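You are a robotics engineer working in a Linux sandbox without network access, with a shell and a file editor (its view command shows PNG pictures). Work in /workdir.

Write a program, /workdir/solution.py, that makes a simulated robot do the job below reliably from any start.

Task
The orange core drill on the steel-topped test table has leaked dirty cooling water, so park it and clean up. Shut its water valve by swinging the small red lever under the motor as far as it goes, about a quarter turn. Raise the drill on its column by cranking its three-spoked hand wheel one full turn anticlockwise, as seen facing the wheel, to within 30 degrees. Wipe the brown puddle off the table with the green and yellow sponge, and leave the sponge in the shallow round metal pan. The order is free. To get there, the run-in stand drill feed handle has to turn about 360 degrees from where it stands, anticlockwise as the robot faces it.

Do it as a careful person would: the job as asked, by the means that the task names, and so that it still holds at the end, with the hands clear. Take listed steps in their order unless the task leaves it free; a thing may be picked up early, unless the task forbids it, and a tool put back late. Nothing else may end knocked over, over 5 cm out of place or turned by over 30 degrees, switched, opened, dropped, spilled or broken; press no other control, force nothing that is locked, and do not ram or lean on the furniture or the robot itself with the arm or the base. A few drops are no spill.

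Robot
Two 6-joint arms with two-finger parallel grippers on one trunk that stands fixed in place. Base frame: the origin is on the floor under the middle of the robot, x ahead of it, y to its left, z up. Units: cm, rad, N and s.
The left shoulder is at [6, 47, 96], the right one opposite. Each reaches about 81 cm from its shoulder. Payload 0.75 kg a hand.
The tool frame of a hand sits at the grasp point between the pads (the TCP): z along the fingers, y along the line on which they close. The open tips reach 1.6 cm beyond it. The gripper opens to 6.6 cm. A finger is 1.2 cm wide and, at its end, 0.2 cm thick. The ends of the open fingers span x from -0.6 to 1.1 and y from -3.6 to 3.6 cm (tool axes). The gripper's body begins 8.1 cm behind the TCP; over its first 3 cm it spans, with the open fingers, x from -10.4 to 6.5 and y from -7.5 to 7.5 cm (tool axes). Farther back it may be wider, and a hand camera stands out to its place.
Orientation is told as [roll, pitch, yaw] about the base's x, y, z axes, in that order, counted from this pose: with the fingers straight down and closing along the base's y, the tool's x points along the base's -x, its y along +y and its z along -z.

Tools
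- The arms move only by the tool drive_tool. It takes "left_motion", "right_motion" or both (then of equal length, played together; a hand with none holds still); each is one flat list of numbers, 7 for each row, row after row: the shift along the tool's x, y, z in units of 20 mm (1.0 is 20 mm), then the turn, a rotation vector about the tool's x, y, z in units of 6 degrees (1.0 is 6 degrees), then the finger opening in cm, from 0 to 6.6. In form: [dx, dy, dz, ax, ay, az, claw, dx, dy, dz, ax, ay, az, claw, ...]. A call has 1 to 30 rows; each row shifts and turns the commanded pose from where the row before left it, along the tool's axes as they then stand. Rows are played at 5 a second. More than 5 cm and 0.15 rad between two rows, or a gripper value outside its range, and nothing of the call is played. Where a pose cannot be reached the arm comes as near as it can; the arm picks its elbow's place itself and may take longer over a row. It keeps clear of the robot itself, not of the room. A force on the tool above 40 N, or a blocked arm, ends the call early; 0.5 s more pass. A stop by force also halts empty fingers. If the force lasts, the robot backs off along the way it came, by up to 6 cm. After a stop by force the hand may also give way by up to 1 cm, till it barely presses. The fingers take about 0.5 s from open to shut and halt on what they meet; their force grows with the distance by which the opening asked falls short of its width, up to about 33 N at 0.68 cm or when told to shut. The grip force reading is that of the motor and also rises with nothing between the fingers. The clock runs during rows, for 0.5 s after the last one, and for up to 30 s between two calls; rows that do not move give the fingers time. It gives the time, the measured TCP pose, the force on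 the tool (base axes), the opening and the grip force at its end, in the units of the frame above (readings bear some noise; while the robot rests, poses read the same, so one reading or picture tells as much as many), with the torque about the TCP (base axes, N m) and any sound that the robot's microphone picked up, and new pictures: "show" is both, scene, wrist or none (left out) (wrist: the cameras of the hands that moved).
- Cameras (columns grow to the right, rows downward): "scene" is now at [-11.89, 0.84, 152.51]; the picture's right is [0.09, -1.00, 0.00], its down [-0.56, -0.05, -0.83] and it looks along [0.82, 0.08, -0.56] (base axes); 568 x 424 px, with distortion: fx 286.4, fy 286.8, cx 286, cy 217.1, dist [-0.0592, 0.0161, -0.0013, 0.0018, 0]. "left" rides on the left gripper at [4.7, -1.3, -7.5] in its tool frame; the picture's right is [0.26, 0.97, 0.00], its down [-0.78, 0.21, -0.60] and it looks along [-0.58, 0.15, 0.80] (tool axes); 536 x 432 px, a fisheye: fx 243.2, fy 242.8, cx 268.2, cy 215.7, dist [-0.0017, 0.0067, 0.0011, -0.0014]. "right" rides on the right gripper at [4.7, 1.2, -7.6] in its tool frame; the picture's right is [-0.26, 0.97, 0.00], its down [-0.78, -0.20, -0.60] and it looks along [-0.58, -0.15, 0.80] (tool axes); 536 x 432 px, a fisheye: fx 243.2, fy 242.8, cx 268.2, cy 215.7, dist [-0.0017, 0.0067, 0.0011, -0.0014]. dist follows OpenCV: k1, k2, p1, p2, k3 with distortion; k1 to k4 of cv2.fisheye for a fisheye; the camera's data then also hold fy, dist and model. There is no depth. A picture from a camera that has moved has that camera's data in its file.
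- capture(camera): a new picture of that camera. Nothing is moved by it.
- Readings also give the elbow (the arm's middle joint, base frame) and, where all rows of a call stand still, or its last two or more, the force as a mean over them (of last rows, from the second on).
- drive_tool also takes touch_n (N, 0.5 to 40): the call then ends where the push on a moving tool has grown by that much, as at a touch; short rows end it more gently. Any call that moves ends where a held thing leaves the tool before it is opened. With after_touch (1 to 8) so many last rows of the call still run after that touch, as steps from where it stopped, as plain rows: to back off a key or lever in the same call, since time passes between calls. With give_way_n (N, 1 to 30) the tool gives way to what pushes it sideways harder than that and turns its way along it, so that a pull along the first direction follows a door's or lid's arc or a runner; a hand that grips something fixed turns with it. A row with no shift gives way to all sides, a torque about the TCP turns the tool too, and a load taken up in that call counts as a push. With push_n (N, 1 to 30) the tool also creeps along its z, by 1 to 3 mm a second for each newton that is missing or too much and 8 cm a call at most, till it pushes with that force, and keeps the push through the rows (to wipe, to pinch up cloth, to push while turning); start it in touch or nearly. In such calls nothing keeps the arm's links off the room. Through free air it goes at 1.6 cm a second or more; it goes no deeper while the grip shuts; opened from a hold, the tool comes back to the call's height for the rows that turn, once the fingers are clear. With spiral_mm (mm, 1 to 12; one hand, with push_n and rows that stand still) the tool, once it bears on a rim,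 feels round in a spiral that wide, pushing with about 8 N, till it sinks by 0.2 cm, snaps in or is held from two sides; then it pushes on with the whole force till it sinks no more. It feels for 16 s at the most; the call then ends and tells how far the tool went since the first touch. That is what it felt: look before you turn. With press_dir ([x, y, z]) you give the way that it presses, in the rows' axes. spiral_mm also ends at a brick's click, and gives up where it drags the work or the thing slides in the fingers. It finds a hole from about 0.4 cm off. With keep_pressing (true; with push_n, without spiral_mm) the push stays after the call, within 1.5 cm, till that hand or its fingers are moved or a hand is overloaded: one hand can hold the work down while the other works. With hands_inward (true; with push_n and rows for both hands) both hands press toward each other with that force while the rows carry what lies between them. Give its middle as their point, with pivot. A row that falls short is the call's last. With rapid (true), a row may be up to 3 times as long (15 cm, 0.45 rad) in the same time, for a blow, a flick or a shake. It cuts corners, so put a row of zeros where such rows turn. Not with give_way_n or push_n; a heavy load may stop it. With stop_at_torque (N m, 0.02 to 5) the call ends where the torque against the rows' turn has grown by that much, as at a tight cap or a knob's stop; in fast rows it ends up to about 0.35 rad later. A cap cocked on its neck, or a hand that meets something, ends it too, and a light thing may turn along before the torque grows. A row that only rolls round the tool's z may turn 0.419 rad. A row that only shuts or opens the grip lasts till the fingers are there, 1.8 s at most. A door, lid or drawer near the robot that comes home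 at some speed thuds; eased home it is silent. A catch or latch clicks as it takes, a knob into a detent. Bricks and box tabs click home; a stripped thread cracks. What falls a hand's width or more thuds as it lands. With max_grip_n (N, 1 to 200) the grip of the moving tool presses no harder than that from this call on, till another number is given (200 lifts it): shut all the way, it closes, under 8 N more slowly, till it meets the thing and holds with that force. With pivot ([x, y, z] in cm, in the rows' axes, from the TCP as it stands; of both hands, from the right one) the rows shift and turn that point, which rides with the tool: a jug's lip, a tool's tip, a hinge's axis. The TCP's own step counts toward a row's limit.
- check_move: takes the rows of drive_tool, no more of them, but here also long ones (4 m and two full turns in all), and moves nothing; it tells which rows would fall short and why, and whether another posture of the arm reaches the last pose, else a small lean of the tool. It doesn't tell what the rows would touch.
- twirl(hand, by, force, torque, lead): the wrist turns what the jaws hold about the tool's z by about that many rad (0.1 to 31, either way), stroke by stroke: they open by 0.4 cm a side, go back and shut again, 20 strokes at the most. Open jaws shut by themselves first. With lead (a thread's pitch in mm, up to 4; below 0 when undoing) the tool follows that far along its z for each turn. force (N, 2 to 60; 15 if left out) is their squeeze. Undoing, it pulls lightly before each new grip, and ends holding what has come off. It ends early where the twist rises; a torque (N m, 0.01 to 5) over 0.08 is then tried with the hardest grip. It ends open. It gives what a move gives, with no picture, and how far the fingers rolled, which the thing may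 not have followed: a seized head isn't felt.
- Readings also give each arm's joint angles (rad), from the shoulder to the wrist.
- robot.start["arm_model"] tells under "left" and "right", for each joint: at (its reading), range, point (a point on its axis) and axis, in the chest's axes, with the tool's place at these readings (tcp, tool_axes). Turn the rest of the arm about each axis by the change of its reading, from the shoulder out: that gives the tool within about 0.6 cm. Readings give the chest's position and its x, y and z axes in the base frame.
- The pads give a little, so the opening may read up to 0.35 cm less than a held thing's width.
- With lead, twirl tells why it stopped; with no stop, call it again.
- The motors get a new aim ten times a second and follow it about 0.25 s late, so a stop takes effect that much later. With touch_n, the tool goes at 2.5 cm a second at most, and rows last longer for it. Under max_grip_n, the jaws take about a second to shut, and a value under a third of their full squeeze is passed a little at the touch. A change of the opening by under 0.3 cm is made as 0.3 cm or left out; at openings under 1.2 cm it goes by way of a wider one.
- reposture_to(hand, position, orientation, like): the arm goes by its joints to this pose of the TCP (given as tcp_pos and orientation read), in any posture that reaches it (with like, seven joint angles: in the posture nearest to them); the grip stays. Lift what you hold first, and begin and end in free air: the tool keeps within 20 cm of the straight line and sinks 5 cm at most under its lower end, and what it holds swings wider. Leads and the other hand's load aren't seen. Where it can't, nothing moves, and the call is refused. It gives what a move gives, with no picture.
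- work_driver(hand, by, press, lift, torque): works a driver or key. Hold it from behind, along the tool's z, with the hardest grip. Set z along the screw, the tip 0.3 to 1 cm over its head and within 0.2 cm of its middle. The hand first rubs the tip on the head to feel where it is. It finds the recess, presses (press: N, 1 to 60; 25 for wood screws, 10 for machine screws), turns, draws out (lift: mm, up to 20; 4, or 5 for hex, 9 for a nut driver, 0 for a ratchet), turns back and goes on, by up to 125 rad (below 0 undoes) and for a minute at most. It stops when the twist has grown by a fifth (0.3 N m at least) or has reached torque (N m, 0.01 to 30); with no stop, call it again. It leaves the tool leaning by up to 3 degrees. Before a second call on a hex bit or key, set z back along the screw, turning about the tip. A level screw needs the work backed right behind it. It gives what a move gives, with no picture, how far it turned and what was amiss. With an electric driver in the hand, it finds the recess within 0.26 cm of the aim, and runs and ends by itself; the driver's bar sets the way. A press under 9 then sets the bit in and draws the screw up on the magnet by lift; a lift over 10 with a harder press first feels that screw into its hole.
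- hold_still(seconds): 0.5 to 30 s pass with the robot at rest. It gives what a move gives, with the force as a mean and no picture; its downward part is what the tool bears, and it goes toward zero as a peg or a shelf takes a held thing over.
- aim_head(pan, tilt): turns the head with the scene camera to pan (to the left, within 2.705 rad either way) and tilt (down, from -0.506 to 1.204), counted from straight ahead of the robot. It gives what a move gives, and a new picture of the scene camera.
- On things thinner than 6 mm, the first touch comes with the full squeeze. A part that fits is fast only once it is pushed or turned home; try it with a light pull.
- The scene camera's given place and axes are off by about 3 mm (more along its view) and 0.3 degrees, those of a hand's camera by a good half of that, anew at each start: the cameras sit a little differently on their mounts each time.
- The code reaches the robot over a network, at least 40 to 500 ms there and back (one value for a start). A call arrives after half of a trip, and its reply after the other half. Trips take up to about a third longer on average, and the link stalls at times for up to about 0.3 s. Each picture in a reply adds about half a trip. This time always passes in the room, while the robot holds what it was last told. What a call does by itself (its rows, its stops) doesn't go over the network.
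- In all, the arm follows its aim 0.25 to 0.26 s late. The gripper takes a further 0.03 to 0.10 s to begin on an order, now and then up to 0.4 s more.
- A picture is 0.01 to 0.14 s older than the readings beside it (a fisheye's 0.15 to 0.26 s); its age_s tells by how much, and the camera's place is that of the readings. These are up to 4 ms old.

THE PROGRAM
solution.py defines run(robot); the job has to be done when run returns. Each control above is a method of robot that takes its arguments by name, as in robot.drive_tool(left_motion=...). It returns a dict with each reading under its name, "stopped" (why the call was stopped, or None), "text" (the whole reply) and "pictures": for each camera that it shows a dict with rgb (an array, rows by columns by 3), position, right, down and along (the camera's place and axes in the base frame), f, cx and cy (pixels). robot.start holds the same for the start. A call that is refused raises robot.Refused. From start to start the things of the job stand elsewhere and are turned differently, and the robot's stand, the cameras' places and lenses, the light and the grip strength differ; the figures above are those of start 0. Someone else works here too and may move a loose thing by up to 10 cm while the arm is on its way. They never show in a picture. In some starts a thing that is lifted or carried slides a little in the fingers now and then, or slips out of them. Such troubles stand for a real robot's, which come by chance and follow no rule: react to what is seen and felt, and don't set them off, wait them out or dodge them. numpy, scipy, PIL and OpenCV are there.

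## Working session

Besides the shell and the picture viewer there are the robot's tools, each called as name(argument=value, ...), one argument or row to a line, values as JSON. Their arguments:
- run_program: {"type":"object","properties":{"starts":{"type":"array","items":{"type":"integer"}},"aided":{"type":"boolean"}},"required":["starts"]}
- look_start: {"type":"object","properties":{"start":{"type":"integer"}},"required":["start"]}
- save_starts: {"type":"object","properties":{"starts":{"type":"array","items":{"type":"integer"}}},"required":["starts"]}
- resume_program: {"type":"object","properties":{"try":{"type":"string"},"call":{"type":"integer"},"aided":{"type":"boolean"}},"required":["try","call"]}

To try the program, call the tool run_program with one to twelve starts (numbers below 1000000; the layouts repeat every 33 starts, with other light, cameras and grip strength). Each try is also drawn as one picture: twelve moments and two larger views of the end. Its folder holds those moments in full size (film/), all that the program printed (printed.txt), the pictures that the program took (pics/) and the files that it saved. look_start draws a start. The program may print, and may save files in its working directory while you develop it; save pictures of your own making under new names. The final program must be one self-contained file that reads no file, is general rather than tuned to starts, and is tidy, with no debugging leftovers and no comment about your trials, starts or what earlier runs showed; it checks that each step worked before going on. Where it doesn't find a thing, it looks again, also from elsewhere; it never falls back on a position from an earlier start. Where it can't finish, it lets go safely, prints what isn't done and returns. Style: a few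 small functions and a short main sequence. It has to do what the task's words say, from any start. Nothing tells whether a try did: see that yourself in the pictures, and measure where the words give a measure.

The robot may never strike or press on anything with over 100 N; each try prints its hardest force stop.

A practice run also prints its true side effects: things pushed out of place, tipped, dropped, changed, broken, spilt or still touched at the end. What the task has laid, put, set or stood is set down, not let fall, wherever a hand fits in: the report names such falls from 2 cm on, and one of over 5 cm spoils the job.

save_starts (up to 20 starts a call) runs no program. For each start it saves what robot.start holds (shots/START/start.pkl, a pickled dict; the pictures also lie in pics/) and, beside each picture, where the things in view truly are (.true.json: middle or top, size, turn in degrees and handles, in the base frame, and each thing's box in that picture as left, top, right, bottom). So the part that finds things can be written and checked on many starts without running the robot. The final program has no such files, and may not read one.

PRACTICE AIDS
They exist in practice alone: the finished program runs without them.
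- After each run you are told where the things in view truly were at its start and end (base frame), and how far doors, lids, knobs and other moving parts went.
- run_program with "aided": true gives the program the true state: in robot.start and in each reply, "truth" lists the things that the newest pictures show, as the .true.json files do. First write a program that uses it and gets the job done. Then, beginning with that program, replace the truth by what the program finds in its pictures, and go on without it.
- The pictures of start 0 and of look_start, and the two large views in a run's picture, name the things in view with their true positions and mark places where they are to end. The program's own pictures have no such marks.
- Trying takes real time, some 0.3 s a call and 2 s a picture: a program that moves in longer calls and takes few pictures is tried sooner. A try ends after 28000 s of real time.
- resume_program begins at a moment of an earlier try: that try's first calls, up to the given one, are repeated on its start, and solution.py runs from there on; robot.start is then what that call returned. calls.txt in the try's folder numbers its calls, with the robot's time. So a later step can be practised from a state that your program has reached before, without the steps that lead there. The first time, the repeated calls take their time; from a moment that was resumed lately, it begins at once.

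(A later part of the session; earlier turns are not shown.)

```bash
cd /workdir; cat src/p1_base.py; cat src/p2_arm.py
```

```text
"""Park the core drill (wheel and valve), wipe up its leak and leave the sponge in the pan.

Units are cm, rad and N. Poses are 4x4 matrices in the bench frame: its origin is on the floor under the
hand wheel's shaft, x runs along that shaft into the bench, y to the left and z up.
"""
import cv2
import numpy as np
from scipy.ndimage import map_coordinates
from scipy.optimize import least_squares
from scipy.spatial.transform import Rotation

X, Y, Z = 0, 1, 2
DEG = np.pi / 180
inv, norm = np.linalg.inv, np.linalg.norm


class Failed(Exception):
    """A step could not be done."""


# ---------------------------------------------------------------- geometry

def turn(axis, angle):
    """Rotations about one axis, one for each angle."""
    T = np.tile(np.eye(4), np.shape(angle) + (1, 1))
    i, j = (axis + 1) % 3, (axis + 2) % 3
    T[..., i, i] = T[..., j, j] = np.cos(angle)
    T[..., j, i], T[..., i, j] = np.sin(angle), -np.sin(angle)
    return T


def xyz(x=0.0, y=0.0, z=0.0):
    return np.stack(np.broadcast_arrays(x, y, z), -1).astype(float)


def shift(by):
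    T = np.tile(np.eye(4), np.shape(by)[:-1] + (1, 1))
    T[..., :3, 3] = by
    return T


def spin(vector):
    T = np.eye(4)
    T[:3, :3] = Rotation.from_rotvec(vector).as_matrix()
    return T


def twist(T):
    """The rotation vector of a pose."""
    return Rotation.from_matrix(T[:3, :3]).as_rotvec()


def place(T):
    return T[..., :3, 3]


def carry(T, points):
    """Points (n, 3) given in the frames T."""
    return points @ T[..., :3, :3].swapaxes(-1, -2) + T[..., None, :3, 3]


def wrap(angle, period):
    return (angle + period / 2) % period - period / 2


def grid(*ranges):
    """All combinations of the values, as one flat array for each range."""
    return [g.ravel() for g in np.meshgrid(*ranges, indexing="ij")]


def between(A, B, step):
    """Poses on the straight way from A to B, about step cm apart."""
    w = twist(inv(A) @ B)
    n = int(max(norm(place(B) - place(A)), 20 * norm(w)) / step) + 1
    return [shift((place(B) - place(A)) * s) @ A @ spin(w * s) for s in np.arange(1, n + 1) / n]


# ---------------------------------------------------------------- the bench and what stands on it

TOP = 72.0
NEAR, FAR, RIGHT, LEFT = -29.7, 32.4, -62.6, 61.4
HUB_Z, RISE = 108.5, 8.8 / (2 * np.pi)
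GRIP = shift(xyz(-11.8, 0, 15.0)) @ turn(Y, -12 * DEG)
PIVOT = xyz(-1.6, -8.8, 94.2)
LEVER_OPEN, LEVER_SHUT = 10 * DEG, 90 * DEG
SPONGE = xyz(9.0, 6.0, 3.2)
PAN_RADIUS, PAN_HEIGHT = 7.0, 3.0

# Solids are boxes (x from, x to, y from, y to, z from, z to) grown by a radius.
FIXTURES = np.array([
    [NEAR, FAR, RIGHT, LEFT, 0, TOP, 0],  # table
    [0, 22, 34, 58.5, TOP, 89.5, 0],  # control box
    [-1.0, 0, 52.1, 52.1, 77.8, 77.8, 1.8],  # power switch
    [-1.0, 0, 40.4, 40.4, 77.8, 77.8, 1.8],  # volts dial
    [3, 16, 24, 32.5, TOP, 93, 0],  # socket and plug
    [24, FAR, 20, 58, TOP, 106, 0],  # back board
    [-2, 25, 10, 31, TOP, 75, 0],  # cord
    [-8, 8, -9.5, 9.5, TOP, 80, 0],  # foot of the stand
    [-3, 3, 1.5, 8.5, TOP, 155, 0],  # column
    [-3, 25, -58, -17, TOP, 82, 0],  # goggles and ear muffs
])
CARRIAGE = np.array([
    [-4.5, 4.5, -6, 13, 99, 119, 0],  # slide and its lock
    [-3, 3, -5, 1, 110, 125, 0],  # switch
    [0, 0, -13.5, -13.5, 103, 126, 7],  # motor
    [0, 0, -13.8, -13.8, 93.3, 97, 3.3],  # neck
    [0, 0, -13.8, -13.8, 86, 91, 1.5],  # spindle
    [-8.5, -4, 0, 0, HUB_Z, HUB_Z, 1.8],  # hub
])
TRUNK = np.array([[-40, 17.5, -60.5, 60.5, 78, 83.3, 0], [-14, 6, 42, 52, 83, 91, 0],
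                  [-14, 6, -52, -42, 83, 91, 0], [-30, -8, -12, 12, 83, 160, 0]])


def balls(centres, radius):
    return np.c_[np.repeat(centres, 2, axis=1), np.broadcast_to(radius, len(centres))]


def gap(points, solids):
    """The distance from each point to the nearest solid."""
    beyond = np.maximum(solids[:, 0:6:2] - points[..., None, :], points[..., None, :] - solids[:, 1:6:2])
    return (norm(np.maximum(beyond, 0), axis=-1) + np.minimum(beyond.max(-1), 0) - solids[:, 6]).min(-1)


class Bench:
    """Where the bench stands, and how far its wheel has been turned."""

    def __init__(self, pose, mount=np.eye(4)):
        self.pose, self.mount = pose, mount
        self.turned = 0.0
        self.pan = self.sponge = None

    def carriage(self, turned=None):
        return shift(xyz(z=RISE * (self.turned if turned is None else turned)))

    def spoke(self, index, turned):
        """The frame of a spoke's grip: z outward along the spoke, y the way that raises the drill."""
        angle = 120 * DEG * index + turned
        return shift(xyz(z=HUB_Z)) @ self.carriage(turned) @ turn(X, -angle) @ GRIP

    def solids(self, turned=None, without=()):
        turned = self.turned if turned is None else turned
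        found = [FIXTURES, CARRIAGE + RISE * turned * np.array([0, 0, 0, 0, 1, 1, 0])]
        along = np.array([-11, -8.5, -6, -4, -2, 0, 2.2])
        found += [balls(carry(self.spoke(i, turned), xyz(z=along)), 1.2) for i in range(3) if i not in without]
        if self.pan is not None and "pan" not in without:
            round_ = np.arange(0, 360, 18) * DEG
            found.append(balls(self.pan + xyz(PAN_RADIUS * np.cos(round_), PAN_RADIUS * np.sin(round_), 2.4), 0.7))
        if self.sponge is not None and "sponge" not in without:
            found.append(balls(carry(self.sponge, xyz(*grid([-3, 0, 3], [-1.5, 1.5]))), 1.7))
        return np.vstack(found)


# ---------------------------------------------------------------- arms

ELBOW, FOREARM, HAND = xyz(6, 0, 30), 30.0, 20.0
LOW = np.array([-175, -104, 2, -175, 0, -175]) * DEG
HIGH = np.array([175, 70, 178, 175, 126, 175]) * DEG
WIDE = 6.6
TIP = shift(xyz(0.25, 0, 1.6))


def links(q):
    """The frames of the upper arm, the forearm and the tool, seen from the shoulder."""
    upper = turn(Z, q[..., 0]) @ turn(Y, q[..., 1])
    fore = upper @ shift(ELBOW) @ turn(Y, q[..., 2])
    wrist = fore @ shift(xyz(z=FOREARM)) @ turn(Z, q[..., 3]) @ turn(Y, q[..., 4]) @ turn(Z, q[..., 5])
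    return upper, fore, wrist @ shift(xyz(z=HAND))


def slack(q):
    """How far postures keep from the joints' ends, a stretched elbow and a straight wrist."""
    spare = np.minimum(q - LOW - np.array([0, 0, 30, 0, 8, 0]) * DEG, HIGH - q).min(-1)
    return np.nan_to_num(spare, nan=-1.0)


def hand_balls(opening, side):
    """Balls (x, y, z, radius) that cover a hand, in its tool frame."""
    z = np.array([1.1, 0, -1.3, -2.8, -4.5, -6.5])
    thick = np.minimum(0.2 + 0.5 * (1.6 - z), 4)
    fingers = [np.c_[xyz(0.25, s * (opening + thick) / 2, z), np.maximum(thick / 2, 0.5)] for s in (-1, 1)]
    rail = [[0, y, -9.8, 2.2] for y in (-5.8, -3, 0, 3, 5.8)]
    rest = [[4.7, -1.3 * side, -8.3, 2.1], [-8, 0, -10.7, 3.0], [-4.5, 0, -12.5, 2.2],
            [0, 0, -13, 3.3], [0, 0, -16.5, 3.3], [0, 0, -20, 3.3]]
    return np.vstack(fingers + [rail, rest])


class Arm:
    """One arm: its kinematics, its clearance from the bench, and the pose that it was last told."""

    def __init__(self, robot, bench, name):
        self.robot, self.bench, self.name = robot, bench, name
        self.side = 1 if name == "left" else -1
        shoulder = np.add(robot.start["chest position"], robot.start["arm_model"][name]["point"][1])
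        self.shoulder = inv(bench.pose) @ shift(shoulder)
        self.claw = WIDE
        self.read(robot.start)
        self.aim, self.home = self.pose, self.q

    def read(self, reply):
        tilt = Rotation.from_euler("xyz", reply[self.name + "_orientation"]).as_rotvec()
        self.pose = inv(self.bench.pose) @ shift(reply[self.name + "_tcp_pos"]) @ spin(tilt) @ turn(Y, np.pi)
        self.q = self.joints(self.pose)
        self.opening, self.stopped = reply[self.name + "_opening"], reply["stopped"]
        self.reply = reply

    def tool(self, q):
        return self.shoulder @ links(q)[2]

    def joints(self, poses):
        """Joint angles, elbow up, for tool poses; NaN where these are out of reach."""
        T = inv(self.shoulder) @ poses
        x, y, z = np.moveaxis(place(T) - HAND * T[..., :3, Z], -1, 0)
        upper, offset = norm(ELBOW), np.arctan2(ELBOW[X], ELBOW[Z])
        cosine = (x * x + y * y + z * z - upper ** 2 - FOREARM ** 2) / (2 * upper * FOREARM)
        bend = np.arccos(np.where(np.abs(cosine) <= 1, cosine, np.nan))
        waist = np.arctan2(y, x)
        lean = np.arctan2(np.hypot(x, y), z) - np.arctan2(FOREARM * np.sin(bend), upper + FOREARM * np.cos(bend))
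        W = turn(Y, -lean - bend) @ turn(Z, -waist) @ T
        return np.stack([waist, lean - offset, bend + offset, np.arctan2(W[..., 1, 2], W[..., 0, 2]),
                         np.arccos(np.clip(W[..., 2, 2], -1, 1)), np.arctan2(W[..., 2, 1], -W[..., 2, 0])], -1)

    def clearance(self, q, solids, opening, beyond=2.0):
        """The room round the arm in each posture; what lies beyond that depth in the tool may touch."""
        upper, fore, tool = (self.shoulder @ T for T in links(q))
        hand = hand_balls(opening, self.side)
        hand = hand[hand[:, Z] < beyond]
        points = np.concatenate([carry(upper, xyz([0, 0, 0, 6], 0, [18, 24, 30, 30])),
                                 carry(fore, xyz(z=[5, 10, 15, 20, 25])), carry(tool, hand[:, :3])], -2)
        radii = np.r_[np.full(9, 3.8), hand[:, 3]]
        own = np.minimum(gap(carry(self.bench.pose, points), TRUNK), norm(points - place(self.shoulder), axis=-1) - 6)
        return (np.minimum(gap(points, solids), own) - radii).min(-1)

    def ease(self, paths):
        """The postures along each path of poses, and the least slack on it (below 0: cannot be followed)."""
        q = self.joints(paths)
        smooth = np.abs(np.diff(q, axis=-2)).max((-1, -2), initial=0) < 60 * DEG
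        return q, np.where(smooth, slack(q).min(-1), -1.0)

    def route(self, goal, solids, load=0.0):
        """Postures from here to the goal that keep clear of the solids, found by growing two trees."""
        def room(q):
            held = gap(place(self.tool(q)), solids) - load if load else np.inf
            return np.minimum(self.clearance(q, solids, self.claw), held)

        def line(a, b):
            return np.linspace(a, b, int(np.abs(b - a) @ [60, 60, 45, 15, 20, 10] / 2) + 2)

        def free(a, b):
            q = line(a, b)
            wanted = np.minimum.reduce([np.full(len(q), 4.0)] + [
                r - 0.3 + 0.2 * norm(place(self.tool(q)) - place(self.tool(e)), axis=-1) for e, r in ends])
            return (room(q) >= wanted).all()

        start = np.nan_to_num(self.joints(self.aim), nan=0.3)
        ends = [(q, room(q)) for q in (start, goal)]
        trees, random = ([[start]], [[goal]]), np.random.default_rng(0)
        ways = [[start, goal]] if free(start, goal) else []
        for attempt in range(3000):
            if len(ways) >= 5 or (ways and (attempt > 300 or len(ways[0]) == 2)):
                break
            here, there = trees[attempt % 2], trees[1 - attempt % 2]
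            via = random.uniform() * (goal - start) + start + random.normal(0, random.uniform(0.1, 0.7), 6)
            via = np.clip(via, LOW + np.array([5, 5, 40, 5, 15, 5]) * DEG, HIGH - 8 * DEG)
            branch, other = (min(tree, key=lambda way: norm(way[-1] - via)) for tree in (here, there))
            if free(branch[-1], via):
                here.append(branch + [via])
                if free(via, other[-1]):
                    ways.append((branch + [via] + other[::-1])[::-1 if attempt % 2 else 1])
        if not ways:
            raise Failed(f"no free way for the {self.name} arm")
        way = min(ways, key=lambda way: norm(np.diff(way, axis=0), axis=1).sum())
        return np.vstack([line(a, b)[1:] for a, b in zip(way, way[1:])])

    def play(self, poses, claw=None, **options):
        """Drives the tool through the poses, one row each. Tells whether it ran without a stop."""
        self.claw = self.claw if claw is None else claw
        for first in range(0, len(poses), 30):
            rows = []
            for pose in poses[first:first + 30]:
                step = inv(self.aim) @ pose
                rows += [*place(step) / 2, *twist(step) / (6 * DEG), self.claw]
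                self.aim = pose
            self.read(self.robot.drive_tool(**{self.name + "_motion": [float(v) for v in rows]}, **options))
            if self.stopped:
                self.aim = self.pose
                return False
        return True

    def glide(self, *goals, step=1.5, **options):
        """Straight moves from one pose to the next."""
        legs = zip((self.aim,) + goals, goals)
        return self.play([pose for a, b in legs for pose in between(a, b, step)], **options)

    def grip(self, claw):
        self.play([self.aim] * 3, claw)

    def follow(self, goal, step=1.0, **options):
        """Moves the tool itself, not its aim, to the goal: the present lag is carried along."""
        return self.glide(shift(place(goal) - place(self.pose)) @ self.aim @ spin(twist(inv(self.pose) @ goal)),
                          step=step, **options)

    def settle(self, goal, within=0.25, tries=6):
        """Makes up for the joints' friction till the tool stands at the goal."""
        for _ in range(tries):
            if norm(place(goal) - place(self.pose)) < within and norm(twist(inv(self.pose) @ goal)) < 3 * DEG:
                return True
            if norm(place(self.aim) - place(self.pose)) > 4 or not self.follow(goal):
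                self.glide(self.pose)
                return False
        return norm(place(goal) - place(self.pose)) < 2 * within

    def travel(self, goal, load=0.0, without=()):
        """Goes through free air to a pose."""
        for _ in range(3):
            way = self.route(self.joints(goal), self.bench.solids(without=without), load)
            if self.glide(*self.tool(way), step=2.8) and norm(place(self.pose) - place(goal)) < 3.5:
                return
            self.aim = self.pose
        raise Failed(f"the {self.name} arm did not get where it was sent")
```

```bash
cd /workdir; cat src/p3_see.py src/p4_drill.py; cat dev/mk.py dev/devlog.py dev/e6.py dev/offline.py
```

```text
# ---------------------------------------------------------------- seeing

class View:
    """A picture with the pose of its camera, in the given frame."""

    def __init__(self, picture, frame=np.eye(4), mount=np.eye(4)):
        self.picture, self.rgb = picture, picture["rgb"].astype(np.float32)
        given = np.eye(4)
        given[:3] = np.transpose([picture[key] for key in ("right", "down", "along", "position")])
        self.pose = inv(frame) @ given @ mount

    def colours(self, points):
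        """The colour seen toward each point; NaN where that is outside the picture."""
        p, k = self.picture, self.picture["dist"]
        x, y, z = np.moveaxis((points - place(self.pose)) @ self.pose[:3, :3], -1, 0)
        off = np.arctan2(np.hypot(x, y), z)
        if p["model"] == "fisheye":
            scale = np.polyval([k[3], k[2], k[1], k[0], 1], off ** 2) * off / (np.hypot(x, y) + 1e-9)
            u, v = x * scale, y * scale
        else:
            x, y = x / np.maximum(z, 1e-3), y / np.maximum(z, 1e-3)
            r2 = x * x + y * y
            scale = np.polyval([k[4], k[1], k[0], 1], r2)
            u = x * scale + 2 * k[2] * x * y + k[3] * (r2 + 2 * x * x)
            v = y * scale + 2 * k[3] * x * y + k[2] * (r2 + 2 * y * y)
        at = np.where(off < 62 * DEG, [p["fy"] * v + p["cy"], p["f"] * u + p["cx"]], -9)
        return np.stack([map_coordinates(self.rgb[..., c], at, order=1, cval=np.nan) for c in range(3)], -1)


def scene_view(robot, bench):
    return View(robot.capture(camera="scene")["pictures"]["scene"], bench.pose, bench.mount)


def hand_view(arm):
    return View(arm.robot.capture(camera=arm.name)["pictures"][arm.name], arm.bench.pose)


def table_edges():
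    """Points along the free edges of the table top, and the way inward from each."""
    sides = [((NEAR, RIGHT), (NEAR, LEFT), (1, 0)), ((FAR, RIGHT), (FAR, 15), (-1, 0)),
             ((NEAR, RIGHT), (FAR, RIGHT), (0, 1)), ((NEAR, LEFT), (0, LEFT), (0, -1))]
    rows = np.array([[*p, TOP, *inward, 0] for a, b, inward in sides
                     for p in np.linspace(a, b, int(norm(np.subtract(a, b))))[2:-2]])
    return rows[:, :3], rows[:, 3:]


def rough_bench(view):
    """x, y and yaw of the bench, from the outline of its bright top seen from above."""
    edge, inward = table_edges()
    floor = xyz(*np.meshgrid(np.arange(-100, 200), np.arange(-150, 150), indexing="ij"), TOP)
    above = np.nan_to_num(np.clip(view.colours(floor).min(-1), 60, 160), nan=110)
    matches = []
    for yaw in np.arange(-80, 81, 2) * DEG:
        outline = np.zeros((151, 151), np.float32)
        for depth in (-3, -1.5, 1.5, 3):
            cells = np.round(carry(turn(Z, yaw), edge + depth * inward)).astype(int) + 75
            np.add.at(outline, (cells[:, X], cells[:, Y]), np.sign(depth))
        match = cv2.filter2D(above, -1, outline)
        matches.append((match.max(), *floor.reshape(-1, 3)[match.argmax(), :2], yaw))
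    return max(matches)[1:]


def fit_bench(picture):
    """The bench, with the error of the scene camera's mount fitted to the table's edges; None if not seen."""
    edge, inward = table_edges()
    given = View(picture).pose

    def guess(x):
        tilt = spin(x[3] * given[:3, X] + x[4] * np.cross(given[:3, X], [0, 0, 1]))
        true = shift(place(given) + xyz(z=x[5])) @ tilt @ shift(-place(given)) @ given
        return Bench(shift(xyz(*x[:2])) @ turn(Z, x[2]), inv(given) @ true)

    def misfit(x):
        bench = guess(x)
        camera = inv(bench.pose) @ given @ bench.mount
        normal = np.cross(edge - place(camera), np.cross(inward, [0, 0, 1]))
        off = (normal * (rays @ camera[:3, :3].T)).sum(1) / norm(normal, axis=1) / norm(rays, axis=1)
        return np.r_[off[sharp] * picture["f"] / 0.5, x[3:] / [0.008, 0.008, 0.6]]

    x = np.r_[rough_bench(View(picture)), 0, 0, 0]
    for reach in (3, 1.5, 1.5):
        view = View(picture, guess(x).pose, guess(x).mount)
        across = edge[:, None] + np.arange(-reach - 0.3, reach + 0.3, 0.05)[:, None] * inward[:, None]
        light = view.colours(across).min(-1)
        rise = np.nan_to_num(light[:, 12:] - light[:, :-12])
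        sharp = rise.max(1) > 35
        rays = carry(inv(view.pose), across[np.arange(len(edge)), rise.argmax(1) + 6])
        fit = least_squares(misfit, x, loss="cauchy")
        x = fit.x
    return guess(x) if (np.abs(fit.fun[:-3]) < 2).sum() > 0.4 * len(edge) else None


# ---------------------------------------------------------------- the hand wheel

def crank(arm, index, until):
    """Turns the wheel by the gripped spoke. The aim runs ahead along the rim till the soft arm pulls enough."""
    bench, lead = arm.bench, 0.0
    hold = inv(bench.spoke(index, bench.turned)) @ arm.pose
    while bench.turned < until - 3 * DEG and lead < 14:
        angles = np.linspace(bench.turned, min(bench.turned + 12 * DEG, until + 3 * DEG), 3)
        ran = arm.glide(*bench.spoke(index, angles[1:]) @ shift(xyz(y=lead)) @ hold, step=0.6)
        near = bench.turned + np.arange(-30, 60, 0.5) * DEG
        bench.turned = near[norm(place(bench.spoke(index, near) @ hold) - place(arm.pose), axis=1).argmin()]
        lead += (angles[-1] - bench.turned) * GRIP[Z, 3]
        if not ran or arm.opening < 1:
            break
    arm.glide(arm.pose)


"""mk.py main.py [run call]: builds solution.py from the parts, the dev log and a main; with run and call, embeds that moment's state."""
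import sys,glob,pickle,numpy as np
src=''.join(open(f).read() for f in sorted(glob.glob('/workdir/src/p*.py')))
if sys.argv[1]=='final':
    open('/workdir/solution.py','w').write(src.rstrip()+'\n'); sys.exit()
src+='\n'+open('/workdir/dev/devlog.py').read()
if len(sys.argv)>2:
    d=glob.glob(f'/workdir/runs/{sys.argv[2]}*')[0]
    t=float([l for l in open(d+'/calls.txt') if l.split()[0]==sys.argv[3]][0].split()[1])
    L=[e for e in pickle.load(open(d+'/log.pkl','rb')) if e['r']['clock']<=t+.051];e=L[-1]
    aims={x['h']:(x['pose'] if x['r']['stopped'] else x['aim']).tolist() for x in L}
    claws={x['h']:x.get('claw',0) for x in L}
    src+=f'''
def resumed(robot):
    import pickle
    robot.start.setdefault('arm_model',{{'left':{{'point':[0,[6,47,0]]}},'right':{{'point':[0,[6,-47,0]]}}}})
    bench=Bench(np.array({e['bench'].tolist()}),np.array({e['mount'].tolist()}));bench.turned={float(e['turned'])}
    arms=[Arm(robot,bench,n) for n in('left','right')]
    for a in arms:
        a.home=np.array([0,-.336,1.585,0,1.9,0]);a.aim=np.array({aims}.get(a.name,a.aim));a.claw={claws}.get(a.name,WIDE)
    return bench,arms
'''
if sys.argv[1]!='-': src+=open('/workdir/dev/'+sys.argv[1]).read()
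open('/workdir/solution.py','w').write(src)
import pickle, time as _time
np.set_printoptions(precision=1, suppress=True, linewidth=220)
LOG = []
_T0 = _time.time()
def TRUTH(r):
    t = r.get('truth') or []
    return {x['name'].replace('run-in stand drill ', ''): x for x in (t['things'] if isinstance(t, dict) else t)}
_play = Arm.play
def play(s, poses, claw=None, **kw):
    import sys
    ok = _play(s, poses, claw, **kw)
    r = s.reply; T = TRUTH(r)
    f = sys._getframe(1); names = []
    while f and len(names) < 4 and f.f_code.co_name != 'run':
        names.append(f.f_code.co_name); f = f.f_back
    who = '<'.join(n for n in names if n not in ('glide', 'follow'))
    F = inv(s.bench.pose)[:3, :3] @ r[s.name + '_force']
    LOG.append(dict(h=s.name, who=who, r={k: v for k, v in r.items() if k != 'pictures'}, aim=poses[-1], pose=s.pose, q=s.q, qaim=s.joints(poses[-1]), bench=s.bench.pose, mount=s.bench.mount, turned=s.bench.turned, claw=float(s.claw)))
    pickle.dump(LOG, open('log.pkl', 'wb'))
    extra = [l for l in r['text'].split('\n') if ':' not in l or l.split(':')[0] not in r]
    tr = ''
    if 'crank' in who and 'feed handle' in T: tr = 'wheel %.0f' % T['feed handle']['now']
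    if 'valve' in who or 'lever' in who: tr = 'valve %s' % T.get('water valve', {}).get('now')
    if s.name and 'sponge' in T and not tr and ('sponge' in who or 'wipe' in who):
        c = np.array(T['sponge']['corners']); e = max([c[1] - c[0], c[2] - c[1]], key=lambda v: norm(v[:2]))
        e = inv(s.bench.pose)[:3, :3] @ e
        tr = 'sp %s %.0f' % (carry(inv(s.bench.pose), np.array([T['sponge']['centre']]))[0], wrap(np.arctan2(e[1], e[0]), np.pi) / DEG)
    print('%5.1f %s %-22s n%d at' % (r['clock'], s.name[0], who[:22], len(poses)), place(s.pose), 'lag', place(poses[-1]) - place(s.pose), 'F', F.round().astype(int), 'op %.1f' % s.opening, 'q', (np.nan_to_num(s.q) / DEG).round().astype(int), tr, (s.stopped or '')[:90], ' '.join(extra)[:150])
    return ok
Arm.play = play
def run(robot):
    bench,(L,R)=resumed(robot)
    R.glide(R.pose)
    q0=R.joints(R.aim)
    for i,d in enumerate([1.5,.6,.6,2,2,3]):
        for m in (1,2,0,-1,-2,0):
            q=q0.copy();q[i]+=m*d*DEG
            R.glide(R.tool(q),step=.7)
    R.grip(WIDE)
    for i,d in enumerate([1,1,1]):
        for m in (1,2,3,2,1,0):
            q=q0.copy();q[i]+=m*d*DEG*(-1 if i<2 else 1)*.8
            R.glide(R.tool(q),step=.7)
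import sys,glob,pickle,time
sys.path.insert(0,'/workdir/dev')
import truth as TR
for f in sorted(glob.glob('/workdir/src/p*.py')): exec(open(f).read())
np.set_printoptions(precision=1,suppress=True,linewidth=200)
class Fake:
    def __init__(s,i): s.start=TR.start(i)
def setup(i,pose=None):
    T=TR.things(i);R,o=TR.frame(T);P=np.eye(4);P[:3,:3]=R;P[:3,3]=o
    b=Bench(P if pose is None else pose);r=Fake(i)
    c,yaw,_=TR.sponge(T);b.sponge=inv(P)@shift(c)@turn(Z,yaw);b.pan=carry(inv(P),np.array([T['drip pan']['centre']]))[0]*[1,1,0]+xyz(z=TOP)
    return b,[Arm(r,b,n) for n in('left','right')]
```

```bash
cd /workdir; cat runs/008_start0/calls.txt | head -30; python3 dev/mk.py e6.py 008 10; cat runs/008_start0/printed.txt | cut -c1-200
```

```text
1 7.3 s drive_tool
2 14.1 s drive_tool
3 20.7 s drive_tool
4 27.4 s drive_tool
5 29.6 s drive_tool
6 30.5 s drive_tool
7 30.7 s capture
8 32.8 s drive_tool
9 33.0 s capture
10 34.7 s drive_tool
11 36.2 s drive_tool
12 37.1 s drive_tool
13 37.2 s capture
14 39.7 s drive_tool
15 41.8 s drive_tool
16 41.9 s capture
17 42.8 s drive_tool
18 43.9 s drive_tool
19 44.7 s drive_tool
20 45.6 s drive_tool
21 45.7 s capture
22 47.8 s drive_tool
23 49.0 s drive_tool
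24 49.2 s capture
25 50.9 s drive_tool
26 52.5 s drive_tool
27 53.4 s drive_tool
28 53.5 s capture
29 55.9 s drive_tool
30 58.1 s drive_tool
[ 74.9 -23.6] 0.4698803424835205
 29.6 r travel                 n128 at [-18.1   0.1 122.7] lag [ 0.2 -0.1  0.4] F [-13  -9  -5] op 6.6 q [  37    7   95 -121   44  121]   
 30.5 r settle                 n1 at [-17.8   0.1 122.9] lag [ 0.2 -0.2  0.5] F [-13  -8  -2] op 6.6 q [  37    8   94 -123   44  122]   
 32.8 r                        n7 at [-11.5  -0.1 124.4] lag [ 0.2 -0.1  0.5] F [-16  -9  -5] op 6.6 q [  32   17   78 -119   36  117]   
 34.7 r grip                   n3 at [-11.1  -1.  124.5] lag [-0.2  0.8  0.4] F [-23 -14  -2] op 1.7 q [  31   17   78 -119   36  117]   
 36.2 r crank                  n8 at [-11.1  -0.7 124.5] lag [-0.   3.1  0.1] F [0 5 3] op 1.7 q [  31   18   77 -116   36  115] wheel -1 stopped in row 5 (right hand): the force on the tool passed it
 37.1 r crank                  n1 at [-11.1  -0.7 124.5] lag [ 0.  0. -0.] F [2 3 3] op 1.7 q [  31   18   77 -117   36  115] wheel -1  
turned 1.0 wall 90.21658110618591
 39.7 r grip                   n3 at [-11.1  -0.8 124.5] lag [ 0.  0. -0.] F [1 2 1] op 6.6 q [  31   17   77 -117   36  115]   
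 41.8 r                        n7 at [-17.3  -0.4 122.1] lag [-0.6 -0.2  1. ] F [16  9  2] op 6.6 q [  36    8   94 -120   44  120]   
 42.8 r travel                 n1 at [-17.5   0.  122.3] lag [-0.3  0.2  0.8] F [-4 -2 -5] op 6.6 q [  37    8   94 -122   44  120]   
 43.9 r settle                 n1 at [-17.7   0.5 122.5] lag [-0.5  0.   1.4] F [ 1  2 -5] op 6.6 q [  37    8   94 -122   43  121]   
 44.7 r settle                 n1 at [-17.7   0.4 122.6] lag [-0.6 -0.1  1.8] F [ 3 -1 -8] op 6.6 q [  37    8   94 -122   43  121]   
 45.6 r settle                 n1 at [-17.9   0.2 123.2] lag [-0.6 -0.1  1.6] F [ 2  1 -8] op 6.6 q [  37    8   94 -121   43  120]   
 47.8 r                        n7 at [-12.5   0.  126.5] lag [ 0.5  0.1 -0.5] F [-17  -8  -7] op 6.6 q [  32   15   78 -118   36  116]   
 49.0 r settle                 n3 at [-11.4   0.3 124.6] lag [ 0.5  0.1 -0.6] F [-10  -5  -1] op 6.6 q [  32   17   77 -119   36  116]   
 50.9 r grip                   n3 at [-11.1  -0.6 124.4] lag [ 0.1  1.  -0.5] F [-15  -9   0] op 1.7 q [  31   18   77 -118   36  116]   
 52.5 r crank                  n8 at [-11.   -0.4 124.5] lag [-0.1  3.1  0. ] F [9 8 6] op 1.7 q [  31   18   76 -116   36  113] wheel -2 stopped in row 6 (right hand): the force on the tool passed it
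 53.4 r crank                  n1 at [-11.   -0.4 124.5] lag [0. 0. 0.] F [10  7  6] op 1.7 q [  31   18   76 -116   36  113] wheel -2  
turned 2.0 wall 135.84090065956116
 55.9 r grip                   n3 at [-11.   -0.4 124.5] lag [ 0.  0. -0.] F [1 2 1] op 6.6 q [  31   18   76 -117   36  114]   
 58.1 r                        n8 at [-17.2  -0.1 122.2] lag [-0.6 -0.2  0.9] F [17 11  3] op 6.6 q [  36    9   93 -120   43  118]   
 68.8 r travel                 n45 at [-17.7   0.2 122.7] lag [ 0.4  0.2 -1.1] F [0 2 5] op 6.6 q [  35   13   97 -144   59  -40]   
 69.8 r settle                 n2 at [-17.4   0.3 121.7] lag [ 0.5  0.3 -1.3] F [0 0 3] op 6.6 q [  35   14   97 -144   59  -40]   
 72.1 r                        n7 at [-11.6   0.7 123.7] lag [ 0.5  0.2 -0.4] F [-17  -9  -4] op 6.6 q [  31   22   81 -144   49  -43]   
 72.9 r settle                 n1 at [-11.4   0.6 124.5] lag [ 0.4  0.1 -0.3] F [-17 -10  -3] op 6.6 q [  31   22   80 -143   48  -43]   
 74.8 r grip                   n3 at [-11.   -0.4 124.5] lag [-0.   1.2 -0.4] F [-17 -14  -2] op 1.8 q [  30   22   80 -142   48  -43]   
 76.5 r crank                  n8 at [-10.9  -0.3 124.5] lag [-0.1  3.2  0. ] F [-2  0  1] op 1.7 q [  30   22   79 -142   48  -46] wheel -4 stopped in row 6 (right hand): the force on the tool passed
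 77.5 r crank                  n1 at [-10.9  -0.3 124.5] lag [ 0.  0. -0.] F [-4 -2  0] op 1.7 q [  30   22   79 -142   48  -46] wheel -4  
turned 2.5 wall 194.32670760154724
 80.2 r grip                   n3 at [-10.9  -0.4 124.5] lag [ 0.  0. -0.] F [-1 -1  0] op 6.6 q [  30   22   79 -142   48  -46]   
 82.2 r                        n7 at [-16.5  -0.1 120.3] lag [-0.7 -0.2  1.1] F [17 10  0] op 6.6 q [  34   15   97 -143   58  -43]   
wall 206.16891241073608
```

resume_program(
  try="008_start0",
  call=10,
  aided=true,
)

```text
start 0: the program ran to its end; ended at 94 s after 56 calls; force stops 0; side effects: sponge was laid on the spill, not wiped over it; picture: runs/009_start0/film.png
truly, at the start (base frame, cm): run-in stand drill water valve middle [73.3, -32.5, 92.1], turned to 80.0 degrees (shut 0.0, open 80.0); run-in stand drill feed handle middle [66.2, -24.2, 108.5], turned to 0.1 degrees (shut 0.0, open 360.0); sponge middle [65.9, 25.9, 73.6]; drip pan middle [51.5, 28.0, 73.5], turned -90.0 degrees
truly, at the end (base frame, cm): run-in stand drill water valve middle [73.3, -32.5, 92.1], turned to 80.0 degrees (shut 0.0, open 80.0); run-in stand drill feed handle middle [66.2, -24.2, 108.5], turned to 1.5 degrees (shut 0.0, open 360.0); sponge middle [65.9, 25.9, 73.6]; drip pan middle [51.5, 28.0, 73.5], turned -90.0 degrees; run-in stand drill switch middle [75.3, -26.2, 123.2], turned to -25.0 degrees (shut -25.0, open 25.0); run-in stand drill carriage middle [75.0, -31.3, 110.5], slid to -0.04 (shut 0.0, open 26.0); run-in stand drill carriage lock middle [75.0, -13.4, 109.0], turned to -0.0 degrees (shut 0.0, open 180.0); run-in stand drill spindle middle [75.0, -38.0, 88.0], turned to 0.0 degrees (shut 0.0, open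 360.0)
truly, parts that move: run-in stand drill water valve turns from 0 (shut) to 80 (open) degrees: 80 at the start, 80 to 80 on the way, 80 at the end; run-in stand drill feed handle turns from 0 (shut) to 360 (open) degrees: 0.1 at the start, -0.3 to 1.9 on the way, 1.5 at the end; run-in stand drill carriage slides from 0 (shut) to 260 (open) mm: -0 at the start, -0.5 to 0.1 on the way, -0.4 at the end; run-in stand drill switch turns from -25 (shut) to 25 (open) degrees: -25 at the start, -25 to -25 on the way, -25 at the end; run-in stand drill carriage lock turns from 0 (shut) to 180 (open) degrees: 0 at the start, 0 to 0 on the way, -0 at the end; run-in stand drill spindle turns from 0 (shut) to 360 (open) degrees: 0 at the start, 0 to 0 on the way, 0 at the end
.5] lag [-0.2  0.6  0. ] F [-2 -1  0] op 6.6 q [  30   17   78 -118   36  119]   
 77.4 r                        n2 at [-10.9  -1.5 124.5] lag [ 0.1 -0.3 -0. ] F [-6 -4  1] op 6.6 q [  30   17   78 -119   36  118]   
 78.4 r                        n2 at [-10.6  -2.3 124.5] lag [ 0.1 -0.3  0. ] F [0 1 2] op 6.6 q [  29   17   78 -119   36  117]   
 79.5 r                        n2 at [-10.3  -3.  124.3] lag [ 0.1 -0.4  0.2] F [-5 -3  0] op 6.6 q [  29   17   78 -118   36  117]   
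 80.5 r                        n2 at [-10.5  -2.6 124.3] lag [-0.   0.   0.1] F [-1 -1  4] op 6.6 q [  29   17   78 -118   36  117]   
 81.5 r                        n2 at [-10.8  -1.7 124.3] lag [ 0.  -0.1  0.2] F [-7 -6  0] op 6.6 q [  30   17   78 -119   36  117]   
 82.7 r                        n2 at [-11.   -1.  124.3] lag [-0.1  0.1  0.1] F [-2  0  3] op 6.6 q [  31   17   78 -119   36  117]   
 83.7 r                        n2 at [-11.   -0.9 124.3] lag [-0.4 -0.2  1.1] F [6 3 3] op 6.6 q [  31   17   78 -118   36  117]   
 84.8 r                        n2 at [-11.   -0.9 124.2] lag [-0.8 -0.5  1.9] F [14  7  2] op 6.6 q [  31   17   78 -118   36  117]   
 85.8 r                        n2 at [-11.1  -1.  124.4] lag [-1.  -0.6  2.6] F [13  5 -2] op 6.6 q [  31   17   78 -118   36  117]   
 86.8 r                        n2 at [-11.1  -1.  124.5] lag [-0.7 -0.4  1.7] F [ 7  3 -2] op 6.6 q [  31   17   78 -119   36  117]   
 87.9 r                        n2 at [-11.1  -0.9 124.5] lag [-0.3 -0.2  0.8] F [-2 -3 -1] op 6.6 q [  31   17   78 -118   36  117]   
 88.9 r                        n2 at [-11.1  -0.9 124.5] lag [ 0. -0.  0.] F [-4 -3  1] op 6.6 q [  31   17   78 -119   36  117]   
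 89.8 r                        n1 at [-11.1  -0.9 124. ] lag [ 0.  -0.1 -0.2] F [3 0 6] op 6.6 q [  31   17   78 -118   36  117]   
 90.6 r                        n1 at [-11.1  -0.8 123.4] lag [ 0.1 -0.1 -0.2] F [3 2 6] op 6.6 q [  31   17   79 -119   36  118]   
 91.5 r                        n1 at [-11.1  -0.8 122.8] lag [ 0.  -0.1 -0.3] F [2 2 6] op 6.6 q [  31   17   80 -119   36  117]   
 92.3 r                        n1 at [-11.1  -0.8 122.8] lag [ 0.  -0.1  0.4] F [-9 -5 -3] op 6.6 q [  31   17   80 -119   36  117]   
 93.2 r                        n1 at [-11.1  -0.8 123.4] lag [ 0.  -0.1  0.4] F [-17  -8  -6] op 6.6 q [  31   17   79 -119   36  117]   
 94.1 r                        n1 at [-11.1  -0.8 124. ] lag [ 0.  -0.2  0.5] F [-16  -9  -5] op 6.6 q [  31   17   78 -119   36  117]
```

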